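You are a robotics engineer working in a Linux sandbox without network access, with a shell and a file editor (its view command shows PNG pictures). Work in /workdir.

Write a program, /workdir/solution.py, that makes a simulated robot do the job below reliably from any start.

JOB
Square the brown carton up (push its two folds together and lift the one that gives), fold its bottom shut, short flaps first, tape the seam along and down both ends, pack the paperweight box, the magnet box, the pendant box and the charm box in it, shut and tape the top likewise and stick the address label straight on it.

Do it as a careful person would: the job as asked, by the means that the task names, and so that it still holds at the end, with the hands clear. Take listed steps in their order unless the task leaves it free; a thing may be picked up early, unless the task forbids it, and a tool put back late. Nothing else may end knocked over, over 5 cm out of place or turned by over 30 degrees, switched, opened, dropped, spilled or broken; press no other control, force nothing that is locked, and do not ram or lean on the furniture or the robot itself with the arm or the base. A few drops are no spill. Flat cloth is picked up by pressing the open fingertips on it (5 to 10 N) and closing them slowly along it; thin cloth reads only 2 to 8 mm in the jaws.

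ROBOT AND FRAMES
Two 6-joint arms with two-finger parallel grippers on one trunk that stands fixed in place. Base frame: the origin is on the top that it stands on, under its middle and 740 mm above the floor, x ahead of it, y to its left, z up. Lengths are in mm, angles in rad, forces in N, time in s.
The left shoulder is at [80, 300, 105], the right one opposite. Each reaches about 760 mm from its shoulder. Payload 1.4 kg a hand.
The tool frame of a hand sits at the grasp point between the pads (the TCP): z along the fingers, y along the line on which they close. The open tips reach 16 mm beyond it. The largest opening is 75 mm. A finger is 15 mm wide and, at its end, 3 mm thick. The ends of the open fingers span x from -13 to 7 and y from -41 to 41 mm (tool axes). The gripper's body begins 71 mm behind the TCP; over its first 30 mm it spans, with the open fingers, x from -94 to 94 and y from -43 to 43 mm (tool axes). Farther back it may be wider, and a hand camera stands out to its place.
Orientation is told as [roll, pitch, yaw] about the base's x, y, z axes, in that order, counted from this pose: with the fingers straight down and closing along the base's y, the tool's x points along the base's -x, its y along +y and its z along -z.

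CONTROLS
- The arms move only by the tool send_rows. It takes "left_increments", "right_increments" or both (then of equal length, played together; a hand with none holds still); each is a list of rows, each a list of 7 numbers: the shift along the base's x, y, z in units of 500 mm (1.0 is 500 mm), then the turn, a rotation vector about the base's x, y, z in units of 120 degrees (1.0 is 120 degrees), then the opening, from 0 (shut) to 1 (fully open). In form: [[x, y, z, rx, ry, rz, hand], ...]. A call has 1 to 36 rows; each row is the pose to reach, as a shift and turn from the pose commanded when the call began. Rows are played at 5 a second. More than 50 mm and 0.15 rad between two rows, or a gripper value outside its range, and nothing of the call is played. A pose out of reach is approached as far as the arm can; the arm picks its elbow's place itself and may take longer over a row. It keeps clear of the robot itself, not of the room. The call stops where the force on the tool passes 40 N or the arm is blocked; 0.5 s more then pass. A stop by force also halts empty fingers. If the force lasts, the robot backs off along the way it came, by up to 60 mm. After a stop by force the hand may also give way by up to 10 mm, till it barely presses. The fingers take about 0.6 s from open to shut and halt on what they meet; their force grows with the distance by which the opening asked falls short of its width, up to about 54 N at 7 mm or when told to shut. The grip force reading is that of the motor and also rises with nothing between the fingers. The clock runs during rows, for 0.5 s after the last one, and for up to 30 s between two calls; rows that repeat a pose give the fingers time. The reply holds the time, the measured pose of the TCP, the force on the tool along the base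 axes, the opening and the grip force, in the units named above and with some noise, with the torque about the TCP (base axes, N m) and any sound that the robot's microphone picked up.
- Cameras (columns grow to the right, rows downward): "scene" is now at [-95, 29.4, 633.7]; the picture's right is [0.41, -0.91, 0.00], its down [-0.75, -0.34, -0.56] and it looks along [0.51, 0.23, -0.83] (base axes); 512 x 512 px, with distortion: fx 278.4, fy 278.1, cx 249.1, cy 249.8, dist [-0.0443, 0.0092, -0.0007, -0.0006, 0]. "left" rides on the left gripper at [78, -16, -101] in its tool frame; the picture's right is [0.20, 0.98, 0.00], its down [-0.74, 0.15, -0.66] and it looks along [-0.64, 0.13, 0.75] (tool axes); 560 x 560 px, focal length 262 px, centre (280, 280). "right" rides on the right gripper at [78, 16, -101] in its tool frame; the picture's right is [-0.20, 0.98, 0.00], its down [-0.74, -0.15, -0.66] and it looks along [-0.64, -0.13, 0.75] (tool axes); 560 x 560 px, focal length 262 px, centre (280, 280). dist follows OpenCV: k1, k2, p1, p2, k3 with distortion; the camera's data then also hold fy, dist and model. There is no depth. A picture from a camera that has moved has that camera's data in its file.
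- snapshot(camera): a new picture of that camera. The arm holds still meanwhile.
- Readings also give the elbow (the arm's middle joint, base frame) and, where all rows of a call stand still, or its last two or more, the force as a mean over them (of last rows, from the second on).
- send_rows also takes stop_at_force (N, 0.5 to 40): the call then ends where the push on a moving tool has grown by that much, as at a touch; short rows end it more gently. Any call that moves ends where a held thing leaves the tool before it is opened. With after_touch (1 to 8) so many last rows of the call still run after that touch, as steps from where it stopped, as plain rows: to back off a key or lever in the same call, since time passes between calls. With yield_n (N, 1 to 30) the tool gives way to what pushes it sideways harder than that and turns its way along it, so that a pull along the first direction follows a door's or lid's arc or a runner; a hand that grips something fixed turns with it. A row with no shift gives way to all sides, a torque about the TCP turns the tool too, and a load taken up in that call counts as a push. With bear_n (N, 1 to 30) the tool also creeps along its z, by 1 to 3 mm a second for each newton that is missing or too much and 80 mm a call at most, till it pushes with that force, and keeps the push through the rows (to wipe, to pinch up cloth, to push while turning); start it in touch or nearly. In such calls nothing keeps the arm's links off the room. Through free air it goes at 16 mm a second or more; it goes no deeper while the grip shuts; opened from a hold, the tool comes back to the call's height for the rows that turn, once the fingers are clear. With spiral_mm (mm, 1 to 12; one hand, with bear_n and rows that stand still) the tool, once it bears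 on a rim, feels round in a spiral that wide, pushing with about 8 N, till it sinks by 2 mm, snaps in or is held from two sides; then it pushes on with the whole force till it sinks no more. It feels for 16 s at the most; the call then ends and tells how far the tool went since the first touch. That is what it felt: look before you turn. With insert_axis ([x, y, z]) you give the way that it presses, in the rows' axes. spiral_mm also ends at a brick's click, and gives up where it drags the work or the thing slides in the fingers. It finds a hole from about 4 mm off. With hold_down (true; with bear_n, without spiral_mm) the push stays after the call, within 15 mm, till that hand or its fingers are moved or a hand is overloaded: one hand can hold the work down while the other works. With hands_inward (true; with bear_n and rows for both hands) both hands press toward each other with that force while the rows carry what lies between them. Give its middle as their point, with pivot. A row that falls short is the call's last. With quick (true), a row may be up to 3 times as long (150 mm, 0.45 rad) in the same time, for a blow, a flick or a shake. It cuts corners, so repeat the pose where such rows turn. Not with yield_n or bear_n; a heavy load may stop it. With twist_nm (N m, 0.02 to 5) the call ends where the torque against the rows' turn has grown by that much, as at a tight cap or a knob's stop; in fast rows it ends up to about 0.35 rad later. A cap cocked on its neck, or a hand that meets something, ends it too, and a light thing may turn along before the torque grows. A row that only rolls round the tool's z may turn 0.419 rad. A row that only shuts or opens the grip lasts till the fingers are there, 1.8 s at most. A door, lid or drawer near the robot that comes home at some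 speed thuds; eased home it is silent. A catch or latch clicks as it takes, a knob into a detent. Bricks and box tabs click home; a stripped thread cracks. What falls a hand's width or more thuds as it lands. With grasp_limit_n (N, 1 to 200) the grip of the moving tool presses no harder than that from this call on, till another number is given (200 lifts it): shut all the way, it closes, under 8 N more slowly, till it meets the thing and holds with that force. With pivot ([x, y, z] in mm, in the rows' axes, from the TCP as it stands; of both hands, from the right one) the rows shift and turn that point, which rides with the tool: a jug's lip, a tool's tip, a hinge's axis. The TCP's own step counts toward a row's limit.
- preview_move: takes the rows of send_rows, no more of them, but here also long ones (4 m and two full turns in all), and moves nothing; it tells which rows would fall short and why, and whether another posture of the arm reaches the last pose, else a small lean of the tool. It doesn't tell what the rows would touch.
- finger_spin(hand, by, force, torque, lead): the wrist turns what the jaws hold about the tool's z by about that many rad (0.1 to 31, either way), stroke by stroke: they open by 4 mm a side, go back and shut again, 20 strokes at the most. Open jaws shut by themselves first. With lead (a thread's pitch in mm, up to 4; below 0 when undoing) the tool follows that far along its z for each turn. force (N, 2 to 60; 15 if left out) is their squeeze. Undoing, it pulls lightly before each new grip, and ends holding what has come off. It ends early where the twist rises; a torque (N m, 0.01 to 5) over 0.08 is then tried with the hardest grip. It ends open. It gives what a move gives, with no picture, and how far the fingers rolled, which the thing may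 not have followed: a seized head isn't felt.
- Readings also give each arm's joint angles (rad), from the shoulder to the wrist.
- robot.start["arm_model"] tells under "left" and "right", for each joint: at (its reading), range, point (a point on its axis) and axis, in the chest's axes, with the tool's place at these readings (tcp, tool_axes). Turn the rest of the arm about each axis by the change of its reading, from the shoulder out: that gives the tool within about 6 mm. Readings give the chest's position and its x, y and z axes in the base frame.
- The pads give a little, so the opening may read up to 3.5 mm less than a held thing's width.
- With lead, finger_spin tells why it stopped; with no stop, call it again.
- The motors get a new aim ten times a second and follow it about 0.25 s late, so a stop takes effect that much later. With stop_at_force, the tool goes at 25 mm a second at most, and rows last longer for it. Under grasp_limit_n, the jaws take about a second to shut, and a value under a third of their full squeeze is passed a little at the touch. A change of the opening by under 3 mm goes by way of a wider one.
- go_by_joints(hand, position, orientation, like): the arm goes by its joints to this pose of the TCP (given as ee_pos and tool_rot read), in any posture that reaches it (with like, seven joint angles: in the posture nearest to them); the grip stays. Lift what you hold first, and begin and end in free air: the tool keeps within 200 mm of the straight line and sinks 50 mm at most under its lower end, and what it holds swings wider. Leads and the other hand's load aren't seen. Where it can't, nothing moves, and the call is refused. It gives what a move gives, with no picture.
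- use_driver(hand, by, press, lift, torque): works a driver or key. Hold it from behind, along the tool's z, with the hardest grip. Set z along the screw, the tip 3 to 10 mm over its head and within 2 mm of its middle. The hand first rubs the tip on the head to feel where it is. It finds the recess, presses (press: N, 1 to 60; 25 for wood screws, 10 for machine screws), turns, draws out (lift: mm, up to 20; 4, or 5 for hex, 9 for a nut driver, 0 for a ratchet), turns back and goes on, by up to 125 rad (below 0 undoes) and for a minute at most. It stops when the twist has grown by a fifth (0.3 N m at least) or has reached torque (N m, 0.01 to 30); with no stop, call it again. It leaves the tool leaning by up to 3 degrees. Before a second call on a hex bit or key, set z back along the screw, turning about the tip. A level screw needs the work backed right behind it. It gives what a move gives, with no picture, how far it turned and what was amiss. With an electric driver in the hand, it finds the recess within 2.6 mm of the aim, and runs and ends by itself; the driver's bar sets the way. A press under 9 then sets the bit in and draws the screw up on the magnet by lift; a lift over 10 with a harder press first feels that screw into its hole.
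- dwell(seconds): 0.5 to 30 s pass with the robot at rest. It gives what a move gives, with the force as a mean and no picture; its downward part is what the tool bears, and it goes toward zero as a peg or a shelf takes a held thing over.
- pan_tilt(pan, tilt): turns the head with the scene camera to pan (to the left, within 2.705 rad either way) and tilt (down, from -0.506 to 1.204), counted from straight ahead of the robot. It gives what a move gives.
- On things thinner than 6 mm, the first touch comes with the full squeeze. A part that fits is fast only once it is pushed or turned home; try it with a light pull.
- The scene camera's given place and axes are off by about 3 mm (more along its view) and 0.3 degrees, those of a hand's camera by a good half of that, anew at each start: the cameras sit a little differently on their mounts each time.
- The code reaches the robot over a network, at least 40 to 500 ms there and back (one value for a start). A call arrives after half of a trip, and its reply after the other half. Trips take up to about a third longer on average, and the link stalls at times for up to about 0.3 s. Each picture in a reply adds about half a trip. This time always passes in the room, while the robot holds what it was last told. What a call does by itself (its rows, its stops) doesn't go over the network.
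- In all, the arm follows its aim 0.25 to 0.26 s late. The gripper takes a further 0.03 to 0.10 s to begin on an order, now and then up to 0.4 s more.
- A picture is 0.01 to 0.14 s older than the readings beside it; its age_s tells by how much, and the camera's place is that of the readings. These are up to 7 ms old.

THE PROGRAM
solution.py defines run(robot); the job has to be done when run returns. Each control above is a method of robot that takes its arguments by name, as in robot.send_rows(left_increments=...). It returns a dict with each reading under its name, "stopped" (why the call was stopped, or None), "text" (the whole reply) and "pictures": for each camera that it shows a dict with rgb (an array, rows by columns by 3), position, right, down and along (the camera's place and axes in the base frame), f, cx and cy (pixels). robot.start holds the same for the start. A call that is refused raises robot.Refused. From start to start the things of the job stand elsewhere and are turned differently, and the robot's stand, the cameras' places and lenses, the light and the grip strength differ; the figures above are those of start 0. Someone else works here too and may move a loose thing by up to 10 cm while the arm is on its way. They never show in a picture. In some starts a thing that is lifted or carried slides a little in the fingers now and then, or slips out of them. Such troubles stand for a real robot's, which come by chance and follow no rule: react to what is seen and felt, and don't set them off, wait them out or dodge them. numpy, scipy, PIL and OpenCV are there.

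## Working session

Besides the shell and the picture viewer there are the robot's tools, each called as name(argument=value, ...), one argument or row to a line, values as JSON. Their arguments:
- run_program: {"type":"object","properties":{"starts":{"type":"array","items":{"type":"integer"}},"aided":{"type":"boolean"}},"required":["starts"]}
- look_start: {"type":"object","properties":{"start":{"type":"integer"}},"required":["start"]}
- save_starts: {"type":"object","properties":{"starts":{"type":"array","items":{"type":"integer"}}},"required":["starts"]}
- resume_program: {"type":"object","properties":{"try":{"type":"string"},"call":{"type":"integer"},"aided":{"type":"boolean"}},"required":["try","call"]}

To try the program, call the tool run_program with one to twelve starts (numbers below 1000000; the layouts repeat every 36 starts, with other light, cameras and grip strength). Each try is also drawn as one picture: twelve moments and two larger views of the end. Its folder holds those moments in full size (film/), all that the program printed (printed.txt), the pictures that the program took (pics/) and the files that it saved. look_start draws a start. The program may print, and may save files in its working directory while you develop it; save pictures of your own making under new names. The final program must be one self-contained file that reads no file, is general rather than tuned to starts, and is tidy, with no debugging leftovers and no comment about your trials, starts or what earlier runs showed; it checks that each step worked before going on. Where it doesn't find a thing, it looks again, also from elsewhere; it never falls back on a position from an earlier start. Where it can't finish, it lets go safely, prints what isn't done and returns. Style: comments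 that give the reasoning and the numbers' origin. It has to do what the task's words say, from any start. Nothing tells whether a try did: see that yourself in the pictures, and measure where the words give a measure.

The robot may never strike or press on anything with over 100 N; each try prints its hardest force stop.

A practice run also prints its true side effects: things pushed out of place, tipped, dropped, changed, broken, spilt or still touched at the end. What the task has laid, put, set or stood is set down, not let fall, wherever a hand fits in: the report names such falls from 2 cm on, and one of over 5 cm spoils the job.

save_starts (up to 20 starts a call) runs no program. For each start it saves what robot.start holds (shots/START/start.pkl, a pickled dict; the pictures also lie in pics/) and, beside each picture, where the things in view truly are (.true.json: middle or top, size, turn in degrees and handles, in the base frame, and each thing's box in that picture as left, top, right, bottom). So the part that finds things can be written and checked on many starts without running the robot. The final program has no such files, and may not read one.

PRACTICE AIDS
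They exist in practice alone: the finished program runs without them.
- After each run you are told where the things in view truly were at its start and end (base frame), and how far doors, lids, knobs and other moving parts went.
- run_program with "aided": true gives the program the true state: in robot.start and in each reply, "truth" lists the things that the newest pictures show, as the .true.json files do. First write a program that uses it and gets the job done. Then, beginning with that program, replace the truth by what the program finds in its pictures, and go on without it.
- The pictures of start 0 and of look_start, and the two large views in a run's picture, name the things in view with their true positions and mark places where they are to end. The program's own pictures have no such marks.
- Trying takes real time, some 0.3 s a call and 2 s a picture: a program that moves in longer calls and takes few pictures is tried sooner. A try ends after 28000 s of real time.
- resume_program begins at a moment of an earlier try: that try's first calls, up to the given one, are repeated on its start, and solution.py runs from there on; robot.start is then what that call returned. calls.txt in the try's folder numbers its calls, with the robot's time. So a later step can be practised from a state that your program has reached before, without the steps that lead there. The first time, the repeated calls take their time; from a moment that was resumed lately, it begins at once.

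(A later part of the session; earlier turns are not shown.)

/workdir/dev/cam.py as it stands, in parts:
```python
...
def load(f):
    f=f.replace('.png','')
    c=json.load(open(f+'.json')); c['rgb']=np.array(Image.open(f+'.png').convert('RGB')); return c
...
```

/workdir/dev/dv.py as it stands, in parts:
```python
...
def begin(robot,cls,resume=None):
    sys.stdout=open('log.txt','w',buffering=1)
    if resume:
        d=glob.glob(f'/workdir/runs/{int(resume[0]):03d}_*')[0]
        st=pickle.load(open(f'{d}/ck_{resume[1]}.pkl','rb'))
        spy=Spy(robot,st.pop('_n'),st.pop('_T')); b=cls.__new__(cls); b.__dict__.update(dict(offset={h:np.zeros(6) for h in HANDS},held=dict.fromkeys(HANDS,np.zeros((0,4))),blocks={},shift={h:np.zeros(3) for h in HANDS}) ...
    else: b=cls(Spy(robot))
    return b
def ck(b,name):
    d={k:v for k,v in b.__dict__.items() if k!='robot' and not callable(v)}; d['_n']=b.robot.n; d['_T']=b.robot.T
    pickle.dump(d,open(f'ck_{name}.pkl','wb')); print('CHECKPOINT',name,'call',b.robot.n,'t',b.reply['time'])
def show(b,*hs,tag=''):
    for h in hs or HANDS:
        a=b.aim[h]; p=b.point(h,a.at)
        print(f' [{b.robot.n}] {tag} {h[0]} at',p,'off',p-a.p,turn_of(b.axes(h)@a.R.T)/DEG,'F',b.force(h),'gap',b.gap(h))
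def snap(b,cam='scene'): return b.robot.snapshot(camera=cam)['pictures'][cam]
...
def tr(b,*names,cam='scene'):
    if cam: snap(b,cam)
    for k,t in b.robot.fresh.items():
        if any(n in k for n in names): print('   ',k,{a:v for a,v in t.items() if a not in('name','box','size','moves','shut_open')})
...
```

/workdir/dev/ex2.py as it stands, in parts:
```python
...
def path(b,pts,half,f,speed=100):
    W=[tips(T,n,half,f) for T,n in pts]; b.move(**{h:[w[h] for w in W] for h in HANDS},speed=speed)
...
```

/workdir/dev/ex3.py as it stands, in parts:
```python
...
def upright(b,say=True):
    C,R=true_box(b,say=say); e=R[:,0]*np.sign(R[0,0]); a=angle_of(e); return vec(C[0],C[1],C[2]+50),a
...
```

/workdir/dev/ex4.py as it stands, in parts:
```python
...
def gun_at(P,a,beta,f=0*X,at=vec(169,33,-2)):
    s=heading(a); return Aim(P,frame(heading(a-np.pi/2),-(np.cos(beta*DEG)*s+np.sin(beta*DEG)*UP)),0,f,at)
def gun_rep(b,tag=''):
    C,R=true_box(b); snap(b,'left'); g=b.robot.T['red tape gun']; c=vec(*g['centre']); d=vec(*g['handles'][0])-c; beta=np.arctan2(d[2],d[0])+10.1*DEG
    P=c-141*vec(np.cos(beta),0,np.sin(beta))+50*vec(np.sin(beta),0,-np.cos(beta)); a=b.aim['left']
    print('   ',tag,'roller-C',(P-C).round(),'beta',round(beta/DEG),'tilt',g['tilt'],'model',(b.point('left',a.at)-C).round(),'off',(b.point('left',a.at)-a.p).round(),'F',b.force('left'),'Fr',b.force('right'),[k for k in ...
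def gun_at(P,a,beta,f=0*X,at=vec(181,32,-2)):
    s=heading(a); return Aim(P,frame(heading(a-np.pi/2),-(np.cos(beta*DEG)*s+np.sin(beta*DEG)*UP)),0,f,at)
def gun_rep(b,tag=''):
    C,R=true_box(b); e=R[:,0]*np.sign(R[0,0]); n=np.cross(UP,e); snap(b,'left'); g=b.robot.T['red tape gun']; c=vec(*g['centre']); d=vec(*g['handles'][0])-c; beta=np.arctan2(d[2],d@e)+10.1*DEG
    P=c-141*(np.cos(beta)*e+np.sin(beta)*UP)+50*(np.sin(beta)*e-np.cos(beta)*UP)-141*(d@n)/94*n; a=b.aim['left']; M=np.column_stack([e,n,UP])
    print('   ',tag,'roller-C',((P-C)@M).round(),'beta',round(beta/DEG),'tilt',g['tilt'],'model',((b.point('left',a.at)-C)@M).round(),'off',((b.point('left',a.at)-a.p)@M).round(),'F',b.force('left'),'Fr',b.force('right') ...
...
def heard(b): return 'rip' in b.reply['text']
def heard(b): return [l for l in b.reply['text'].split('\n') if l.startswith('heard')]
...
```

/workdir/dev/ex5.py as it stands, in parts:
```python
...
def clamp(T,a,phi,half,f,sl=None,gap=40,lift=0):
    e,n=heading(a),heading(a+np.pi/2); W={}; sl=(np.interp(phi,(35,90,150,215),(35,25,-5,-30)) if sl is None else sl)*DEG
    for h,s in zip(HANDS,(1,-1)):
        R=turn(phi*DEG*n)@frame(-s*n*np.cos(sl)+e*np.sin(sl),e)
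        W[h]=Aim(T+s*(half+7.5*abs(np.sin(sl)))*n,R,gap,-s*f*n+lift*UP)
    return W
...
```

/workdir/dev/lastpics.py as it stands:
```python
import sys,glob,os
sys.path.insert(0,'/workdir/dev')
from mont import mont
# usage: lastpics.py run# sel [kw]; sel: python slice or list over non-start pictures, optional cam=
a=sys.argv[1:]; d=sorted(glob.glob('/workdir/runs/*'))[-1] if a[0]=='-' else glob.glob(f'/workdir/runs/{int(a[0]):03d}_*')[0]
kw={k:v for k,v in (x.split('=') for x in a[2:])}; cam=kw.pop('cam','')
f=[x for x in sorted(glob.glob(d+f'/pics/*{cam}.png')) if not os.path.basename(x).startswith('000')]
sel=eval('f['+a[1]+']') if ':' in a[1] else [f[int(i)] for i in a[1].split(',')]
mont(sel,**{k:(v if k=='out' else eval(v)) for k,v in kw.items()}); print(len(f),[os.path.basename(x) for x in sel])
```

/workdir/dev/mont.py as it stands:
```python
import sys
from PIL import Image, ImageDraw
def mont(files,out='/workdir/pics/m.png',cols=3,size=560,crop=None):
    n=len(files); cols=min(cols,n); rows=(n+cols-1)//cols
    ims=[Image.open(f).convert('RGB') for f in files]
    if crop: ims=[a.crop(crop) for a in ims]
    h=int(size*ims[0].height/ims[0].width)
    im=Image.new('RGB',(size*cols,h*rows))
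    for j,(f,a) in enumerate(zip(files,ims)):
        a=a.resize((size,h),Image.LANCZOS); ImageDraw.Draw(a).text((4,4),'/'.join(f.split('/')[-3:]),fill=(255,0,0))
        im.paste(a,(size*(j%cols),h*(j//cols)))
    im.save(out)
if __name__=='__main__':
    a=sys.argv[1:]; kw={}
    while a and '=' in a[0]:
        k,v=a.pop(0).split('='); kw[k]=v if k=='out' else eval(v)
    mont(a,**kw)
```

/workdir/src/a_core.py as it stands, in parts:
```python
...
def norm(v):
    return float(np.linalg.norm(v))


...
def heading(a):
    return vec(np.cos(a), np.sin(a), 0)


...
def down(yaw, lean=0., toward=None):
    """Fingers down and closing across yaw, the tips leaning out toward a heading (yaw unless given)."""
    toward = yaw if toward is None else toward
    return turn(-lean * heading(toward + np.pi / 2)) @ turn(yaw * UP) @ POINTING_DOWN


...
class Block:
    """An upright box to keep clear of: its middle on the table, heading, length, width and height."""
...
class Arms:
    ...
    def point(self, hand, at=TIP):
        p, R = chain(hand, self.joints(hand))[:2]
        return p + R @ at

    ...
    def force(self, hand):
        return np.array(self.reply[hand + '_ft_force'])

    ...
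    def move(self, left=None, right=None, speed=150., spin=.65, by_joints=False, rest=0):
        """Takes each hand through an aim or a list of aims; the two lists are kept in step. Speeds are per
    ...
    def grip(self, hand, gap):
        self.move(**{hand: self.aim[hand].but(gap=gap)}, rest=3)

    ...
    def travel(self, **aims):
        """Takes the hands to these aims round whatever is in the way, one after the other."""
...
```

View /workdir/pics/m.png

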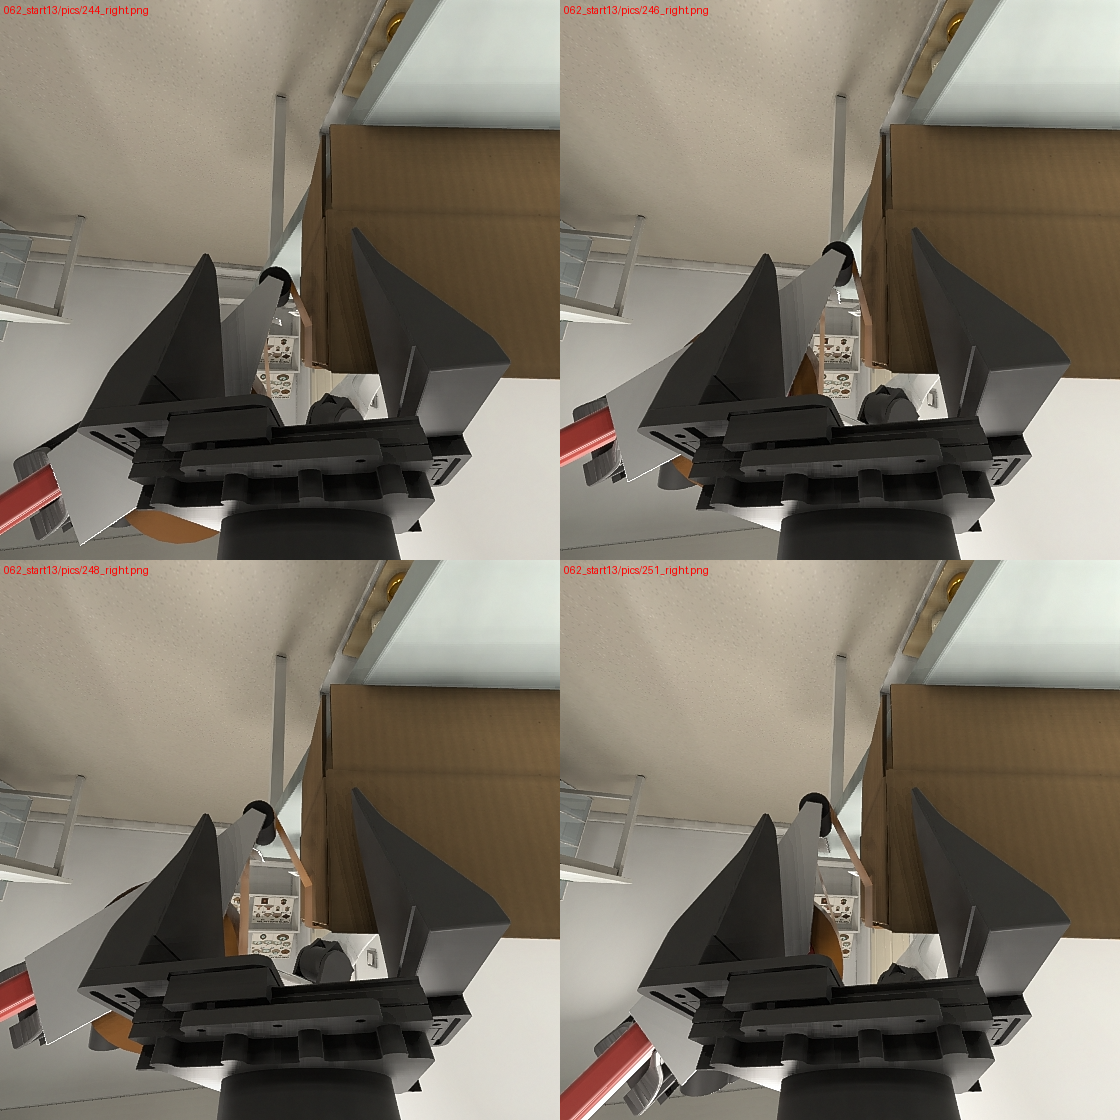

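```bash
cd /workdir && cat > solution.py <<'E'
import sys; sys.path.insert(0,'/workdir/dev')
from ex5 import *
@guard
def run(robot):
    b=begin(robot,Arms,(60,'down'))
    C,a=upright(b); e,n=heading(a),heading(a+np.pi/2); C=C+2.5*UP; M=np.column_stack([e,n,UP])
    G=lambda x,z,beta,f=0*X:gun_at(C+x*e+z*UP,a,beta,f,vec(190,37,-2))
    def now(): return ((b.point('left',b.aim['left'].at)-C)@M).round()
    H=b.aim['right']; x,_,z=now()
    b.move(left=G(x,z,30,-10*e),rest=10); print('dwell',now(),heard(b))
    for be in (24,18,12,6):
        try: b.move(left=G(x,z,be,-10*e),speed=40,rest=2); print('beta',be,now(),heard(b),b.force('left'))
        except Trouble as t: print(t); be+=6; break
        if heard(b): break
    gun_rep(b); z=now()[2]
    for d in (-15,-25): b.move(left=G(x,z+d,be,-10*e),speed=40); print(d,now(),heard(b),b.force('left'))
    b.move(left=G(x,z-15,be),right=H.but(push=-12*UP)); b.move(left=G(x+15,z-15,be+8),speed=40); print(now(),heard(b))
    b.move(left=G(x,z-15,be,-9*e),right=H,speed=50,rest=2); print('again',now(),heard(b))
E
python3 dev/mock.py "upright=(317,-64,121,12)"
```

```text
MOCK ok  -1.9] Fr [-4.2 -1.6 16.8] 
-15 [57. 28. -6.] [] [10.2  2.  -1.9]
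-25 [ 58.  28. -16.] [] [10.2  2.  -1.9]
[122.  -1. -22.] []
again [62. 25. -8.] []
```

resume_program(
  try="060_start13",
  call=190,
  aided=true,
)

```text
start 13: the program ran to its end; ended at 273 s after 13 calls; force stops 0; side effects: order carton back bottom is still touched; order gun is still touched; picture: runs/063_start13/film.png
truly, at the start (base frame, mm): brown carton middle [247.0, -187.0, 2.0], turned 98.0 degrees; paperweight box middle [182.0, -502.0, 28.0], turned -129.0 degrees; brown carton inside top [292.0, -181.0, 74.0], turned 98.0 degrees; magnet box middle [115.0, -576.0, 28.0], turned -137.0 degrees; pendant box middle [257.0, -568.0, 28.0], turned -134.0 degrees; charm box middle [190.0, -643.0, 28.0], turned -126.0 degrees; address label middle [277.0, 312.0, 75.0], turned 121.0 degrees; brown carton left bottom flap middle [333.0, -205.0, 8.0], turned to 0.0 degrees (shut 90.0, open 0.0); label feeder middle [254.0, 299.0, 38.0], turned 121.0 degrees; brown carton front bottom flap middle [333.0, -175.0, 2.0], turned to 0.0 degrees (shut 90.0, open 0.0); brown carton left wall middle [252.0, -217.0, 8.0], turned to 2.0 degrees (shut 90.0, open 0.0); brown carton left top flap middle [170.0, -229.0, 8.0], turned to 0.0 degrees (shut 90.0, open 0.0); brown carton front top flap middle [162.0, -199.0, 2.0], turned to 0.0 degrees (shut 90.0, open 0.0); red tape gun middle [208.0, 115.0, 29.0], turned -175.0 degrees; brown carton back bottom flap middle [313.0, -37.0, 11.0], turned to 0.0 degrees (shut 90.0, open 0.0); brown carton back wall middle [228.0, -49.0, 11.0], turned to 178.0 degrees (shut 90.0, open 0.0)
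truly, at the end (base frame, mm): brown carton middle [299.0, 9.0, 121.0], turned -166.0 degrees; paperweight box middle [182.0, -502.0, 28.0], turned -129.0 degrees; brown carton inside top [316.0, -60.0, 166.0], turned -166.0 degrees; magnet box middle [115.0, -576.0, 28.0], turned -137.0 degrees; pendant box middle [257.0, -568.0, 28.0], turned -134.0 degrees; address label middle [277.0, 312.0, 75.0], turned 121.0 degrees; brown carton right bottom flap middle [250.0, -77.0, 168.0], turned to 90.0 degrees (shut 90.0, open 0.0); brown carton back bottom flap middle [321.0, -96.0, 172.0], turned to 90.3 degrees (shut 90.0, open 0.0); red tape gun middle [553.0, -16.0, 166.0], turned -167.0 degrees; brown carton right wall middle [215.0, -85.0, 121.0], turned to 88.4 degrees (shut 90.0, open 0.0); brown carton back wall middle [329.0, -131.0, 121.0], turned to 91.6 degrees (shut 90.0, open 0.0); brown carton front bottom flap middle [307.0, -25.0, 172.0], turned to 90.2 degrees (shut 90.0, open 0.0); brown carton right top flap middle [215.0, -85.0, 39.0], turned to 0.0 degrees (shut 90.0, open 0.0); brown carton back top flap middle [330.0, -131.0, 35.0], turned to -0.1 degrees (shut 90.0, open 0.0); brown carton left wall middle [413.0, -37.0, 121.0], turned to 88.4 degrees (shut 90.0, open 0.0); brown carton front top flap middle [299.0, 8.0, 35.0], turned to 1.4 degrees (shut 90.0, open 0.0)
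truly, parts that move: brown carton left bottom flap turns from 90 (shut) to 0 (open) degrees: 0 at the start, 0 to 0 on the way, 0 at the end; brown carton front bottom flap turns from 90 (shut) to 0 (open) degrees: 0 at the start, 0 to 90.3 on the way, 90.2 at the end; brown carton left wall turns from 90 (shut) to 0 (open) degrees: 2 at the start, 2 to 88.4 on the way, 88.4 at the end; brown carton left top flap turns from 90 (shut) to 0 (open) degrees: 0 at the start, 0 to 0 on the way, 0 at the end; brown carton front top flap turns from 90 (shut) to 0 (open) degrees: 0 at the start, 0 to 1.4 on the way, 1.4 at the end; brown carton back bottom flap turns from 90 (shut) to 0 (open) degrees: 0 at the start, 0 to 90.3 on the way, 90.3 at the end; brown carton back wall turns from 90 (shut) to 0 (open) degrees: 178 at the start, 91.6 to 178 on the way, 91.6 at the end; brown carton right bottom flap turns from 90 (shut) to 0 (open) degrees: 90 at the start, 90 to 90 on the way, 90 at the end
```

```bash
cd /workdir && dev/log
```

```text
/workdir/runs/063_start13 00:21
   BOX [315. -62. 121.] ex [97. 23. -0.] ez [  -0.   -0. -100.] th 88 bb=90 fb=90 rb=90
dwell [109.  -1. -77.] []
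beta 24 [108.  -2. -71.] [] [ 3.2  2.6 -5.2]
beta 18 [108.  -2. -72.] [] [ 3.4  1.9 -4.8]
beta 12 [109.  -2. -73.] [] [ 2.3  3.1 -3.7]
beta 6 [109.  -2. -74.] [] [ 1.6  3.2 -4. ]
   BOX [314. -61. 121.] ex [97. 24. -0.] ez [  -0.   -0. -100.] th 88 bb=90 fb=90 rb=90
     roller-C [116. -18. -19.] beta 13 tilt 91 model [110.  -5. -22.] off [ 0. -2. -3.] F [ 1.6  3.2 -4. ] Fr [-4.6 -1.5 16.8] 
-15 [109.  -2. -80.] [] [11.8  1.7 -1.8]
-25 [108.  -3. -89.] [] [ 6.5  1.7 -1.9]
[ 124.   -2. -101.] []
again [109.   4. -91.] []
```

```bash
cd /workdir && cat > solution.py <<'E'
import sys; sys.path.insert(0,'/workdir/dev')
from ex5 import *
@guard
def run(robot):
    b=begin(robot,Arms,(60,'down'))
    C,a=upright(b); e,n=heading(a),heading(a+np.pi/2); C=C+2.5*UP; M=np.column_stack([e,n,UP])
    G=lambda x,z,beta,f=0*X,y=0:gun_at(C+x*e+z*UP+y*n,a,beta,f,vec(190,37,-2))
    def now(): return ((b.point('left',b.aim['left'].at)-C)@M).round()
    H=b.aim['right']; x,_,z=now()
    for be in (42,48,54):
        b.move(left=G(x,z,be,-6*e),speed=40); print('beta',be,now(),heard(b))
        if 'snap' in str(heard(b)): break
    b.move(left=G(x,z,45),right=H.but(push=-12*UP)); b.move(left=[G(x+25,z,45),G(x+25,35,45),G(60,35,45,y=35)]); print(heard(b))
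    b.move(left=G(60,8,45,-8*UP,35),speed=50,rest=3); print('on',now(),heard(b))
    for xx in (70,80,90): b.move(left=G(xx,8,45,-8*UP,35),speed=40); print(now(),heard(b))
    b.move(left=[G(93,20,45,y=35),G(128,18,40,y=35),G(128,-32,30,y=35)],speed=60); print('round',now(),heard(b)); z=now()[2]
    b.move(left=G(112,z-3,28,-9*e,35),right=H,speed=50,rest=2); print('press',now(),heard(b)); x=now()[0]
    for z in (-40,-50,-60,-70,-80,-90):
        b.move(left=G(x,z,25,-9*e,35),speed=40); print(z,now(),heard(b),b.force('left'))
    H=H.but(push=-12*UP); z=now()[2]
    b.move(left=G(x,z,30,y=35),right=H); b.move(left=G(x+30,z,30,y=35),speed=40); print(now(),heard(b))
    b.move(right=[H.but(30*UP,push=0*X),H.but(70*UP-130*n,push=0*X)]); b.blocks['carton']=Block(C,a,207,147,C[2])
    b.travel(right=Aim(C+165*e-95*n-70*UP,down(a+115*DEG,35*DEG),75)); snap(b,'right')
E
python3 dev/mock.py "upright=(317,-64,121,12)"
```

```text
MOCK ok  -1.9]
-70 [-20.  65. -25.] [] [10.2  2.  -1.9]
-80 [-20.  65. -35.] [] [10.2  2.  -1.9]
-90 [-20.  65. -46.] [] [10.2  2.  -1.9]
[ 74.  32. -26.] []
```

resume_program(
  try="060_start13",
  call=190,
  aided=true,
)

```text
start 13: the program ran to its end; ended at 289 s after 22 calls; force stops 0; side effects: order gun is still touched; picture: runs/064_start13/film.png
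truly, at the start (base frame, mm): brown carton middle [247.0, -187.0, 2.0], turned 98.0 degrees; paperweight box middle [182.0, -502.0, 28.0], turned -129.0 degrees; brown carton inside top [292.0, -181.0, 74.0], turned 98.0 degrees; magnet box middle [115.0, -576.0, 28.0], turned -137.0 degrees; pendant box middle [257.0, -568.0, 28.0], turned -134.0 degrees; charm box middle [190.0, -643.0, 28.0], turned -126.0 degrees; address label middle [277.0, 312.0, 75.0], turned 121.0 degrees; brown carton left bottom flap middle [333.0, -205.0, 8.0], turned to 0.0 degrees (shut 90.0, open 0.0); label feeder middle [254.0, 299.0, 38.0], turned 121.0 degrees; brown carton front bottom flap middle [333.0, -175.0, 2.0], turned to 0.0 degrees (shut 90.0, open 0.0); brown carton left wall middle [252.0, -217.0, 8.0], turned to 2.0 degrees (shut 90.0, open 0.0); brown carton left top flap middle [170.0, -229.0, 8.0], turned to 0.0 degrees (shut 90.0, open 0.0); brown carton front top flap middle [162.0, -199.0, 2.0], turned to 0.0 degrees (shut 90.0, open 0.0); red tape gun middle [208.0, 115.0, 29.0], turned -175.0 degrees; brown carton back bottom flap middle [313.0, -37.0, 11.0], turned to 0.0 degrees (shut 90.0, open 0.0); brown carton back wall middle [228.0, -49.0, 11.0], turned to 178.0 degrees (shut 90.0, open 0.0)
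truly, at the end (base frame, mm): brown carton middle [294.0, 11.0, 122.0], turned -165.0 degrees; paperweight box middle [182.0, -502.0, 28.0], turned -129.0 degrees; brown carton inside top [313.0, -58.0, 166.0], turned -165.0 degrees; magnet box middle [115.0, -576.0, 28.0], turned -137.0 degrees; pendant box middle [257.0, -568.0, 28.0], turned -134.0 degrees; charm box middle [190.0, -643.0, 28.0], turned -126.0 degrees; address label middle [277.0, 312.0, 75.0], turned 121.0 degrees; red tape gun middle [535.0, 11.0, 223.0], turned -166.0 degrees; brown carton left wall middle [410.0, -32.0, 122.0], turned to 88.4 degrees (shut 90.0, open 0.0); brown carton left bottom flap middle [375.0, -40.0, 168.0], turned to 90.0 degrees (shut 90.0, open 0.0); brown carton left top flap middle [409.0, -32.0, 39.0], turned to 0.9 degrees (shut 90.0, open 0.0); brown carton back wall middle [329.0, -128.0, 122.0], turned to 91.6 degrees (shut 90.0, open 0.0); brown carton back bottom flap middle [319.0, -94.0, 172.0], turned to 90.3 degrees (shut 90.0, open 0.0); brown carton back top flap middle [329.0, -128.0, 35.0], turned to -0.0 degrees (shut 90.0, open 0.0); brown carton front bottom flap middle [304.0, -23.0, 172.0], turned to 90.2 degrees (shut 90.0, open 0.0); brown carton right bottom flap middle [248.0, -77.0, 168.0], turned to 90.0 degrees (shut 90.0, open 0.0)
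truly, parts that move: brown carton left bottom flap turns from 90 (shut) to 0 (open) degrees: 0 at the start, 0 to 90 on the way, 90 at the end; brown carton front bottom flap turns from 90 (shut) to 0 (open) degrees: 0 at the start, 0 to 90.3 on the way, 90.2 at the end; brown carton left wall turns from 90 (shut) to 0 (open) degrees: 2 at the start, 2 to 88.4 on the way, 88.4 at the end; brown carton left top flap turns from 90 (shut) to 0 (open) degrees: 0 at the start, 0 to 0.9 on the way, 0.9 at the end; brown carton front top flap turns from 90 (shut) to 0 (open) degrees: 0 at the start, 0 to 1.5 on the way, 1.3 at the end; brown carton back bottom flap turns from 90 (shut) to 0 (open) degrees: 0 at the start, 0 to 90.3 on the way, 90.3 at the end; brown carton back wall turns from 90 (shut) to 0 (open) degrees: 178 at the start, 91.6 to 178 on the way, 91.6 at the end; brown carton right bottom flap turns from 90 (shut) to 0 (open) degrees: 90 at the start, 90 to 90 on the way, 90 at the end
```

```bash
cd /workdir && dev/log; python3 dev/lastpics.py - -1: cam=right cols=1 size=900 'crop=(130,130,430,430)'
```

```text
/workdir/runs/064_start13 00:24
   BOX [315. -62. 121.] ex [97. 23. -0.] ez [  -0.   -0. -100.] th 88 bb=90 fb=90 rb=90
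beta 42 [111.   1. -77.] []
  >> 193 heard: snap
beta 48 [112.   2. -70.] ['heard: snap']
[]
on [72. 32.  5.] []
[74. 33.  5.] []
[80. 35.  5.] []
[89. 35.  4.] []
round [130.  33. -23.] []
press [110.  38. -30.] []
-40 [109.  36. -36.] [] [ 5.6  2.2 -2.6]
-50 [109.  36. -43.] [] [ 6.6  2.3 -3.5]
-60 [109.  36. -48.] [] [ 8.  2. -2.]
-70 [108.  36. -60.] [] [ 9.4  1.5 -1.2]
-80 [109.  36. -69.] [] [ 6.6  2.5 -2.4]
-90 [108.  36. -80.] [] [ 7.1  2.4 -1.7]
[141.  33. -77.] []
1 ['263_right.png']
```

View /workdir/pics/m.png

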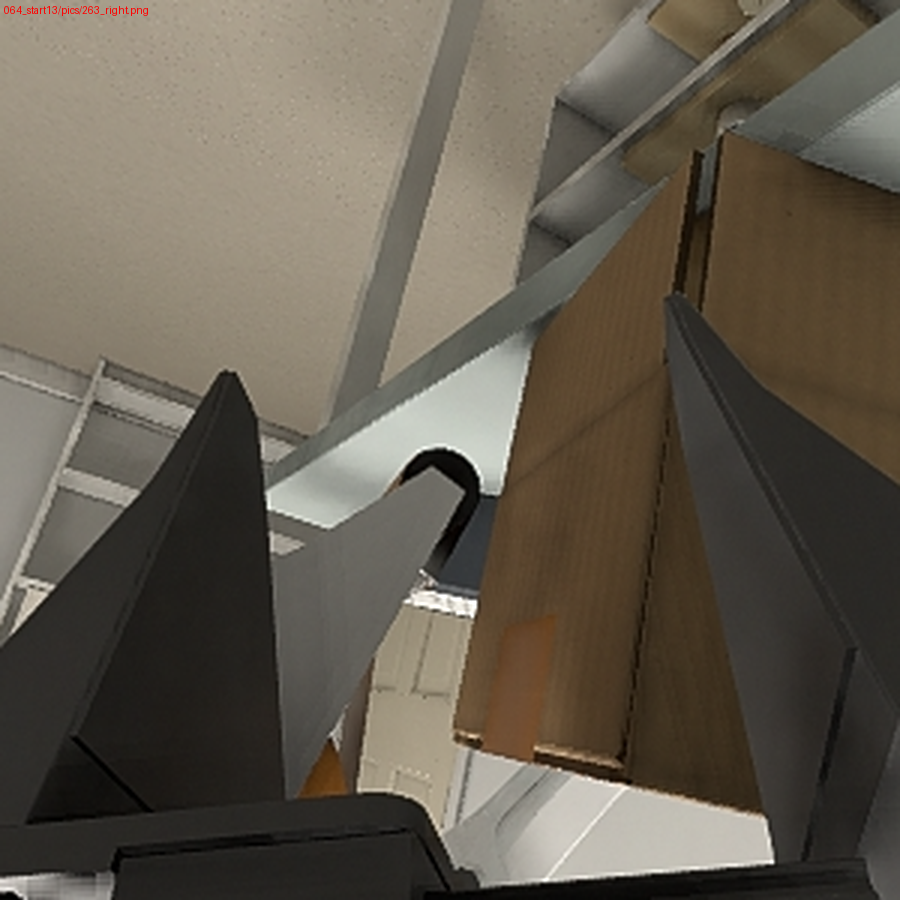

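```bash
cd /workdir && python3 - <<'E'
s=open('solution.py').read()
s=s.replace("G(60,35,45,y=35)]","G(45,35,15,y=35)]").replace("G(60,8,45,-8*UP,35)","G(45,4,15,-8*UP,35)").replace("for xx in (70,80,90): b.move(left=G(xx,8,45,-8*UP,35)","for xx,be in ((55,15),(65,18),(80,30),(90,45)): b.move(left=G(xx,4,be,-8*UP,35)")
s=s.replace("y=35","y=22").replace(",35),speed",",22),speed").replace("-9*e,35)","-9*e,22)")
open('solution.py','w').write(s)
E
python3 dev/mock.py "upright=(317,-64,121,12)"
```

```text
MOCK ok  -1.9]
-70 [-20.  51. -25.] [] [10.2  2.  -1.9]
-80 [-20.  51. -35.] [] [10.2  2.  -1.9]
-90 [-20.  51. -46.] [] [10.2  2.  -1.9]
[ 75.  19. -25.] []
```

resume_program(
  try="060_start13",
  call=190,
  aided=true,
)

```text
start 13: the program ran to its end; ended at 293 s after 23 calls; force stops 0; side effects: order gun is still touched; picture: runs/065_start13/film.png
truly, at the start (base frame, mm): brown carton middle [247.0, -187.0, 2.0], turned 98.0 degrees; paperweight box middle [182.0, -502.0, 28.0], turned -129.0 degrees; brown carton inside top [292.0, -181.0, 74.0], turned 98.0 degrees; magnet box middle [115.0, -576.0, 28.0], turned -137.0 degrees; pendant box middle [257.0, -568.0, 28.0], turned -134.0 degrees; charm box middle [190.0, -643.0, 28.0], turned -126.0 degrees; address label middle [277.0, 312.0, 75.0], turned 121.0 degrees; brown carton left bottom flap middle [333.0, -205.0, 8.0], turned to 0.0 degrees (shut 90.0, open 0.0); label feeder middle [254.0, 299.0, 38.0], turned 121.0 degrees; brown carton front bottom flap middle [333.0, -175.0, 2.0], turned to 0.0 degrees (shut 90.0, open 0.0); brown carton left wall middle [252.0, -217.0, 8.0], turned to 2.0 degrees (shut 90.0, open 0.0); brown carton left top flap middle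 [170.0, -229.0, 8.0], turned to 0.0 degrees (shut 90.0, open 0.0); brown carton front top flap middle [162.0, -199.0, 2.0], turned to 0.0 degrees (shut 90.0, open 0.0); red tape gun middle [208.0, 115.0, 29.0], turned -175.0 degrees; brown carton back bottom flap middle [313.0, -37.0, 11.0], turned to 0.0 degrees (shut 90.0, open 0.0); brown carton back wall middle [228.0, -49.0, 11.0], turned to 178.0 degrees (shut 90.0, open 0.0)
truly, at the end (base frame, mm): brown carton middle [295.0, 11.0, 122.0], turned -165.0 degrees; paperweight box middle [182.0, -502.0, 28.0], turned -129.0 degrees; brown carton inside top [314.0, -58.0, 166.0], turned -165.0 degrees; magnet box middle [115.0, -576.0, 28.0], turned -137.0 degrees; pendant box middle [257.0, -568.0, 28.0], turned -134.0 degrees; charm box middle [190.0, -643.0, 28.0], turned -126.0 degrees; address label middle [277.0, 312.0, 75.0], turned 121.0 degrees; red tape gun middle [536.0, -2.0, 223.0], turned -166.0 degrees; brown carton left wall middle [410.0, -32.0, 122.0], turned to 88.4 degrees (shut 90.0, open 0.0); brown carton left top flap middle [410.0, -32.0, 39.0], turned to 0.9 degrees (shut 90.0, open 0.0); brown carton left bottom flap middle [376.0, -41.0, 168.0], turned to 90.0 degrees (shut 90.0, open 0.0); brown carton back wall middle [329.0, -129.0, 122.0], turned to 91.6 degrees (shut 90.0, open 0.0); brown carton back bottom flap middle [320.0, -94.0, 172.0], turned to 90.3 degrees (shut 90.0, open 0.0); brown carton back top flap middle [329.0, -129.0, 35.0], turned to -0.0 degrees (shut 90.0, open 0.0); brown carton front bottom flap middle [304.0, -24.0, 172.0], turned to 90.2 degrees (shut 90.0, open 0.0); brown carton right bottom flap middle [248.0, -77.0, 168.0], turned to 90.0 degrees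 (shut 90.0, open 0.0)
truly, parts that move: brown carton left bottom flap turns from 90 (shut) to 0 (open) degrees: 0 at the start, 0 to 90 on the way, 90 at the end; brown carton front bottom flap turns from 90 (shut) to 0 (open) degrees: 0 at the start, 0 to 90.3 on the way, 90.2 at the end; brown carton left wall turns from 90 (shut) to 0 (open) degrees: 2 at the start, 2 to 88.4 on the way, 88.4 at the end; brown carton left top flap turns from 90 (shut) to 0 (open) degrees: 0 at the start, 0 to 0.9 on the way, 0.9 at the end; brown carton front top flap turns from 90 (shut) to 0 (open) degrees: 0 at the start, 0 to 1.5 on the way, 1.4 at the end; brown carton back bottom flap turns from 90 (shut) to 0 (open) degrees: 0 at the start, 0 to 90.3 on the way, 90.3 at the end; brown carton back wall turns from 90 (shut) to 0 (open) degrees: 178 at the start, 91.6 to 178 on the way, 91.6 at the end; brown carton right bottom flap turns from 90 (shut) to 0 (open) degrees: 90 at the start, 90 to 90 on the way, 90 at the end
```

```bash
cd /workdir && dev/log; python3 dev/lastpics.py - -1: cam=right cols=1 size=700 'crop=(130,130,430,430)'
```

```text
/workdir/runs/065_start13 00:26
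   BOX [315. -62. 121.] ex [97. 23. -0.] ez [  -0.   -0. -100.] th 88 bb=90 fb=90 rb=90
beta 42 [111.   0. -78.] []
  >> 193 heard: snap
beta 48 [112.   1. -70.] ['heard: snap']
[]
  >> 196 heard: rip
on [52. 18.  0.] ['heard: rip']
[54. 19.  0.] []
  >> 198 heard: rip
[64. 20.  1.] ['heard: rip']
  >> 199 heard: rip
[77. 23.  1.] ['heard: rip']
[85. 24.  3.] []
round [131.  19. -24.] []
  >> 202 heard: rip
press [109.  25. -33.] ['heard: rip']
-40 [109.  24. -34.] [] [ 8.9  1.8 -2.2]
-50 [109.  23. -44.] [] [ 9.7  1.  -2.5]
  >> 205 heard: rip
-60 [109.  22. -50.] ['heard: rip'] [ 8.1  1.3 -1.7]
-70 [109.  22. -61.] [] [ 7.8  2.5 -2.1]
-80 [108.  22. -71.] [] [ 1.   3.5 -3.1]
-90 [108.  22. -80.] [] [ 8.2  1.1 -1.6]
[139.  20. -76.] []
1 ['264_right.png']
```

View /workdir/pics/m.png

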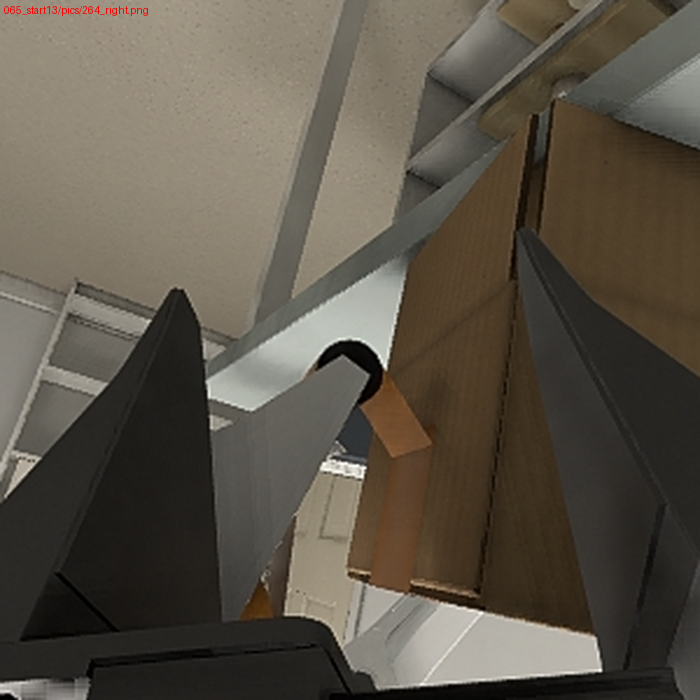

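```bash
cd /workdir && cat > solution.py <<'E'
import sys; sys.path.insert(0,'/workdir/dev')
from ex5 import *
@guard
def run(robot):
    b=begin(robot,Arms,(58,'round'))
    C,a=upright(b); e,n=heading(a),heading(a+np.pi/2); C=C+2.5*UP; M=np.column_stack([e,n,UP])
    G=lambda x,z,beta,f=0*X:gun_at(C+x*e+z*UP,a,beta,f,vec(190,37,-2))
    def now(): return ((b.point('left',b.aim['left'].at)-C)@M).round()
    H=b.aim['right']
    b.move(left=G(128,-36,26),speed=50); print(now(),heard(b)); z=now()[2]
    b.move(left=G(112,z-3,24,-9*e),right=H.but(push=-16*UP+4*e),speed=50,rest=2); print('press',now(),heard(b)); gun_rep(b); x=now()[0]
    for z in (-40,-50,-60,-70,-80):
        b.move(left=G(x,z,20,-9*e),speed=40); print(z,now(),heard(b),b.force('left'))
    gun_rep(b); z=now()[2]
    H=H.but(push=-12*UP)
    b.move(left=G(x,z,30),right=H); b.move(left=G(x+30,z,30),speed=40); print(now(),heard(b))
    b.move(right=[H.but(30*UP,push=0*X),H.but(70*UP-130*n,push=0*X)]); b.blocks['carton']=Block(C,a,207,147,C[2])
    b.travel(right=Aim(C+165*e-95*n-70*UP,down(a+115*DEG,35*DEG),75)); snap(b,'right')
E
python3 dev/mock.py "upright=(317,-64,121,12)"
```

```text
MOCK ok     roller-C [124. -18.  60.] beta 38 tilt 92 model [-12.  28.  16.] off [-58.  28.  43.] F [-4.   0.8 -4.7] Fr [-0.6 -0.2 13.8] 
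[ 77.  -4. -14.] []
```

resume_program(
  try="058_start13",
  call=178,
  aided=true,
)

```text
start 13: the program ran to its end; ended at 263 s after 17 calls; force stops 0; side effects: order gun is still touched; picture: runs/066_start13/film.png
truly, at the start (base frame, mm): brown carton middle [247.0, -187.0, 2.0], turned 98.0 degrees; paperweight box middle [182.0, -502.0, 28.0], turned -129.0 degrees; brown carton inside top [292.0, -181.0, 74.0], turned 98.0 degrees; magnet box middle [115.0, -576.0, 28.0], turned -137.0 degrees; pendant box middle [257.0, -568.0, 28.0], turned -134.0 degrees; charm box middle [190.0, -643.0, 28.0], turned -126.0 degrees; address label middle [277.0, 312.0, 75.0], turned 121.0 degrees; brown carton left bottom flap middle [333.0, -205.0, 8.0], turned to 0.0 degrees (shut 90.0, open 0.0); label feeder middle [254.0, 299.0, 38.0], turned 121.0 degrees; brown carton front bottom flap middle [333.0, -175.0, 2.0], turned to 0.0 degrees (shut 90.0, open 0.0); brown carton left wall middle [252.0, -217.0, 8.0], turned to 2.0 degrees (shut 90.0, open 0.0); brown carton left top flap middle [170.0, -229.0, 8.0], turned to 0.0 degrees (shut 90.0, open 0.0); brown carton front top flap middle [162.0, -199.0, 2.0], turned to 0.0 degrees (shut 90.0, open 0.0); red tape gun middle [208.0, 115.0, 29.0], turned -175.0 degrees; brown carton back bottom flap middle [313.0, -37.0, 11.0], turned to 0.0 degrees (shut 90.0, open 0.0); brown carton back wall middle [228.0, -49.0, 11.0], turned to 178.0 degrees (shut 90.0, open 0.0)
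truly, at the end (base frame, mm): brown carton middle [301.0, 9.0, 122.0], turned -167.0 degrees; paperweight box middle [182.0, -502.0, 28.0], turned -129.0 degrees; brown carton inside top [317.0, -61.0, 166.0], turned -167.0 degrees; magnet box middle [115.0, -576.0, 28.0], turned -137.0 degrees; pendant box middle [257.0, -568.0, 28.0], turned -134.0 degrees; charm box middle [190.0, -643.0, 28.0], turned -126.0 degrees; address label middle [277.0, 312.0, 75.0], turned 121.0 degrees; red tape gun middle [545.0, -30.0, 236.0], turned -166.0 degrees; brown carton left wall middle [415.0, -39.0, 122.0], turned to 88.4 degrees (shut 90.0, open 0.0); brown carton left top flap middle [414.0, -39.0, 39.0], turned to 0.9 degrees (shut 90.0, open 0.0); brown carton left bottom flap middle [380.0, -46.0, 168.0], turned to 90.0 degrees (shut 90.0, open 0.0); brown carton back wall middle [330.0, -132.0, 122.0], turned to 91.6 degrees (shut 90.0, open 0.0); brown carton back bottom flap middle [322.0, -97.0, 172.0], turned to 90.3 degrees (shut 90.0, open 0.0); brown carton back top flap middle [330.0, -132.0, 35.0], turned to 0.1 degrees (shut 90.0, open 0.0); brown carton front bottom flap middle [309.0, -26.0, 172.0], turned to 90.3 degrees (shut 90.0, open 0.0); brown carton right bottom flap middle [251.0, -78.0, 168.0], turned to 90.0 degrees (shut 90.0, open 0.0)
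truly, parts that move: brown carton left bottom flap turns from 90 (shut) to 0 (open) degrees: 0 at the start, 0 to 90 on the way, 90 at the end; brown carton front bottom flap turns from 90 (shut) to 0 (open) degrees: 0 at the start, 0 to 90.3 on the way, 90.3 at the end; brown carton left wall turns from 90 (shut) to 0 (open) degrees: 2 at the start, 2 to 88.4 on the way, 88.4 at the end; brown carton left top flap turns from 90 (shut) to 0 (open) degrees: 0 at the start, 0 to 0.9 on the way, 0.9 at the end; brown carton front top flap turns from 90 (shut) to 0 (open) degrees: 0 at the start, 0 to 1.5 on the way, 1.5 at the end; brown carton back bottom flap turns from 90 (shut) to 0 (open) degrees: 0 at the start, 0 to 90.3 on the way, 90.3 at the end; brown carton back wall turns from 90 (shut) to 0 (open) degrees: 178 at the start, 91.6 to 178 on the way, 91.6 at the end; brown carton right bottom flap turns from 90 (shut) to 0 (open) degrees: 90 at the start, 90 to 90 on the way, 90 at the end
```

```bash
cd /workdir && dev/log; python3 dev/lastpics.py - -1: cam=right cols=1 size=600 'crop=(130,130,430,430)'
```

```text
/workdir/runs/066_start13 00:28
   BOX [318. -64. 121.] ex [98. 21. -0.] ez [  -0.    0. -100.] th 88 bb=90 fb=90 rb=90
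[129.  -2. -27.] []
  >> 181 heard: rip
press [110.   2. -36.] ['heard: rip']
   BOX [316. -62. 121.] ex [97. 22. -0.] ez [  -0.    0. -100.] th 88 bb=90 fb=90 rb=90
     roller-C [115. -17.  23.] beta 26 tilt 91 model [111.  -1.  17.] off [-2.  2. -6.] F [12.6  0.1 -4.1] Fr [-5.  -0.6 17.7] 
-40 [110.   1. -35.] [] [13.5 -0.1 -1.9]
-50 [109.   1. -41.] [] [ 7.7  2.8 -1. ]
-60 [109.   1. -50.] [] [ 8.   2.9 -1.7]
-70 [109.   0. -58.] [] [ 7.3  1.9 -2.1]
-80 [109.   0. -68.] [] [ 7.8  2.7 -1.7]
   BOX [315. -62. 121.] ex [97. 23. -0.] ez [  -0.    0. -100.] th 88 bb=90 fb=90 rb=90
     roller-C [115. -19.  -9.] beta 24 tilt 91 model [111.  -5. -15.] off [-1.  0. 12.] F [ 7.8  2.7 -1.7] Fr [-4.8 -1.2 18. ] 
[141.  -3. -63.] []
1 ['242_right.png']
```

View /workdir/pics/m.png

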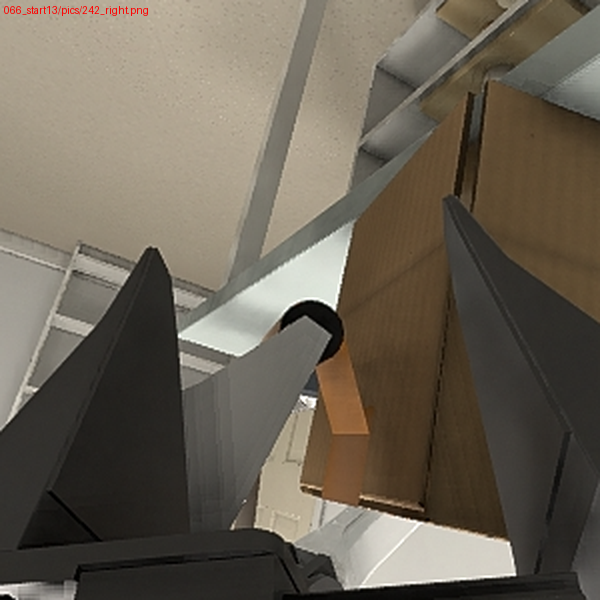

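```bash
cd /workdir
cat > solution.py <<'E'
import sys; sys.path.insert(0,'/workdir/dev')
from ex5 import *
@guard
def run(robot):
    b=begin(robot,Arms,(58,'round'))
    C,a=upright(b); e,n=heading(a),heading(a+np.pi/2); C=C+2.5*UP; M=np.column_stack([e,n,UP])
    G=lambda x,z,beta,f=0*X:gun_at(C+x*e+z*UP,a,beta,f,vec(190,37,14))
    def now(): return ((b.point('left',b.aim['left'].at)-C)@M).round()
    H=b.aim['right']
    b.move(left=G(130,-34,33),speed=50); print(now(),heard(b)); z=now()[2]
    b.move(left=G(112,z-3,30,-7*e),right=H.but(push=-15*UP+3*e),speed=50,rest=2); print('press',now(),heard(b)); gun_rep(b); x=now()[0]
    for z in (-50,-65,-88):
        b.move(left=G(x,z,28,-7*e),speed=40); print(z,now(),heard(b),b.force('left'))
    gun_rep(b); z=now()[2]
    for be in (42,48,54):
        b.move(left=G(x,z,be,-6*e),speed=40); print('beta',be,now(),heard(b))
        if 'snap' in str(heard(b)): break
    H=H.but(push=-12*UP)
    b.move(left=G(x,z,45),right=H); b.move(left=[G(x+25,z,45),G(x+25,50,60)]); print(heard(b)); gun_rep(b)
    b.move(right=[H.but(30*UP,push=0*X),H.but(70*UP-130*n,push=0*X)]); 
    A=b.gun_home; b.blocks['carton']=Block(C,a,207,147,C[2]); b.travel(left=A.but(130*UP,gap=0)); b.move(left=A.but(gap=0),speed=80); b.load['left']=None; b.held['left']=np.zeros((0,4)); b.grip('left',60); b.move(left=A.but(110*UP))
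    b.blocks['gun']=Block((221,494),0,310,125,60); ck(b,'taped')
    tr(b,'feeder','label'); print(b.robot.T['label feeder'],b.robot.T['address label'])
    u=heading(121*DEG); P=Aim(vec(254,299,20)-85*u,down(0,25*DEG,100*DEG),60)
    b.travel(left=P.but(100*UP)); b.move(left=P); snap(b,'left')
    for f in (2,5,8,12):
        b.move(left=P.but(27*u,push=f*u),speed=40); show(b,'left'); tr(b,'feeder')
        if norm(vec(*b.robot.T['label feeder']['centre'])-vec(254,299,38))>5: break
    b.move(left=P,speed=40); b.move(left=P.but(110*UP))
E
python3 dev/mock.py "upright=(317,-64,121,12)"
```

```text
MOCK ok 5] [11.2 13.6 -2.9] F [-4.   0.8 -4.7] gap 60.0
    label feeder {'centre': [254.0, 299.0, 38.0], 'yaw': 121.0, 'tilt': 0, 'foot_top_z': [0.0, 75.0]}
```

resume_program(
  try="058_start13",
  call=178,
  aided=true,
)

```text
start 13: the program ran to its end; ended at 287 s after 34 calls; force stops 1, the hardest at 41 N; side effects: none; picture: runs/067_start13/film.png
truly, at the start (base frame, mm): brown carton middle [247.0, -187.0, 2.0], turned 98.0 degrees; paperweight box middle [182.0, -502.0, 28.0], turned -129.0 degrees; brown carton inside top [292.0, -181.0, 74.0], turned 98.0 degrees; magnet box middle [115.0, -576.0, 28.0], turned -137.0 degrees; pendant box middle [257.0, -568.0, 28.0], turned -134.0 degrees; charm box middle [190.0, -643.0, 28.0], turned -126.0 degrees; address label middle [277.0, 312.0, 75.0], turned 121.0 degrees; brown carton left bottom flap middle [333.0, -205.0, 8.0], turned to 0.0 degrees (shut 90.0, open 0.0); label feeder middle [254.0, 299.0, 38.0], turned 121.0 degrees; brown carton front bottom flap middle [333.0, -175.0, 2.0], turned to 0.0 degrees (shut 90.0, open 0.0); brown carton left wall middle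 [252.0, -217.0, 8.0], turned to 2.0 degrees (shut 90.0, open 0.0); brown carton left top flap middle [170.0, -229.0, 8.0], turned to 0.0 degrees (shut 90.0, open 0.0); brown carton front top flap middle [162.0, -199.0, 2.0], turned to 0.0 degrees (shut 90.0, open 0.0); red tape gun middle [208.0, 115.0, 29.0], turned -175.0 degrees; brown carton back bottom flap middle [313.0, -37.0, 11.0], turned to 0.0 degrees (shut 90.0, open 0.0); brown carton back wall middle [228.0, -49.0, 11.0], turned to 178.0 degrees (shut 90.0, open 0.0)
truly, at the end (base frame, mm): brown carton middle [298.0, 10.0, 122.0], turned -166.0 degrees; paperweight box middle [182.0, -502.0, 28.0], turned -129.0 degrees; brown carton inside top [315.0, -60.0, 166.0], turned -166.0 degrees; magnet box middle [115.0, -576.0, 28.0], turned -137.0 degrees; pendant box middle [257.0, -568.0, 28.0], turned -134.0 degrees; charm box middle [190.0, -643.0, 28.0], turned -126.0 degrees; address label middle [277.0, 312.0, 75.0], turned 121.0 degrees; label feeder middle [254.0, 299.0, 38.0], turned 121.0 degrees; brown carton back bottom flap middle [321.0, -96.0, 172.0], turned to 90.3 degrees (shut 90.0, open 0.0); brown carton back wall middle [330.0, -130.0, 122.0], turned to 91.6 degrees (shut 90.0, open 0.0); brown carton right bottom flap middle [250.0, -77.0, 168.0], turned to 90.0 degrees (shut 90.0, open 0.0); brown carton front top flap middle [298.0, 9.0, 35.0], turned to 1.4 degrees (shut 90.0, open 0.0); brown carton right wall middle [215.0, -85.0, 122.0], turned to 88.4 degrees (shut 90.0, open 0.0); brown carton front bottom flap middle [307.0, -25.0, 172.0], turned to 90.3 degrees (shut 90.0, open 0.0); brown carton back top flap middle [329.0, -130.0, 35.0], turned to 0.1 degrees (shut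 90.0, open 0.0); brown carton right top flap middle [215.0, -85.0, 39.0], turned to 0.0 degrees (shut 90.0, open 0.0)
truly, parts that move: brown carton left bottom flap turns from 90 (shut) to 0 (open) degrees: 0 at the start, 0 to 0 on the way, 0 at the end; brown carton front bottom flap turns from 90 (shut) to 0 (open) degrees: 0 at the start, 0 to 90.3 on the way, 90.3 at the end; brown carton left wall turns from 90 (shut) to 0 (open) degrees: 2 at the start, 2 to 2 on the way, 2 at the end; brown carton left top flap turns from 90 (shut) to 0 (open) degrees: 0 at the start, 0 to 0 on the way, 0 at the end; brown carton front top flap turns from 90 (shut) to 0 (open) degrees: 0 at the start, 0 to 1.4 on the way, 1.4 at the end; brown carton back bottom flap turns from 90 (shut) to 0 (open) degrees: 0 at the start, 0 to 90.3 on the way, 90.3 at the end; brown carton back wall turns from 90 (shut) to 0 (open) degrees: 178 at the start, 91.6 to 178 on the way, 91.6 at the end; brown carton right bottom flap turns from 90 (shut) to 0 (open) degrees: 90 at the start, 90 to 90 on the way, 90 at the end
```

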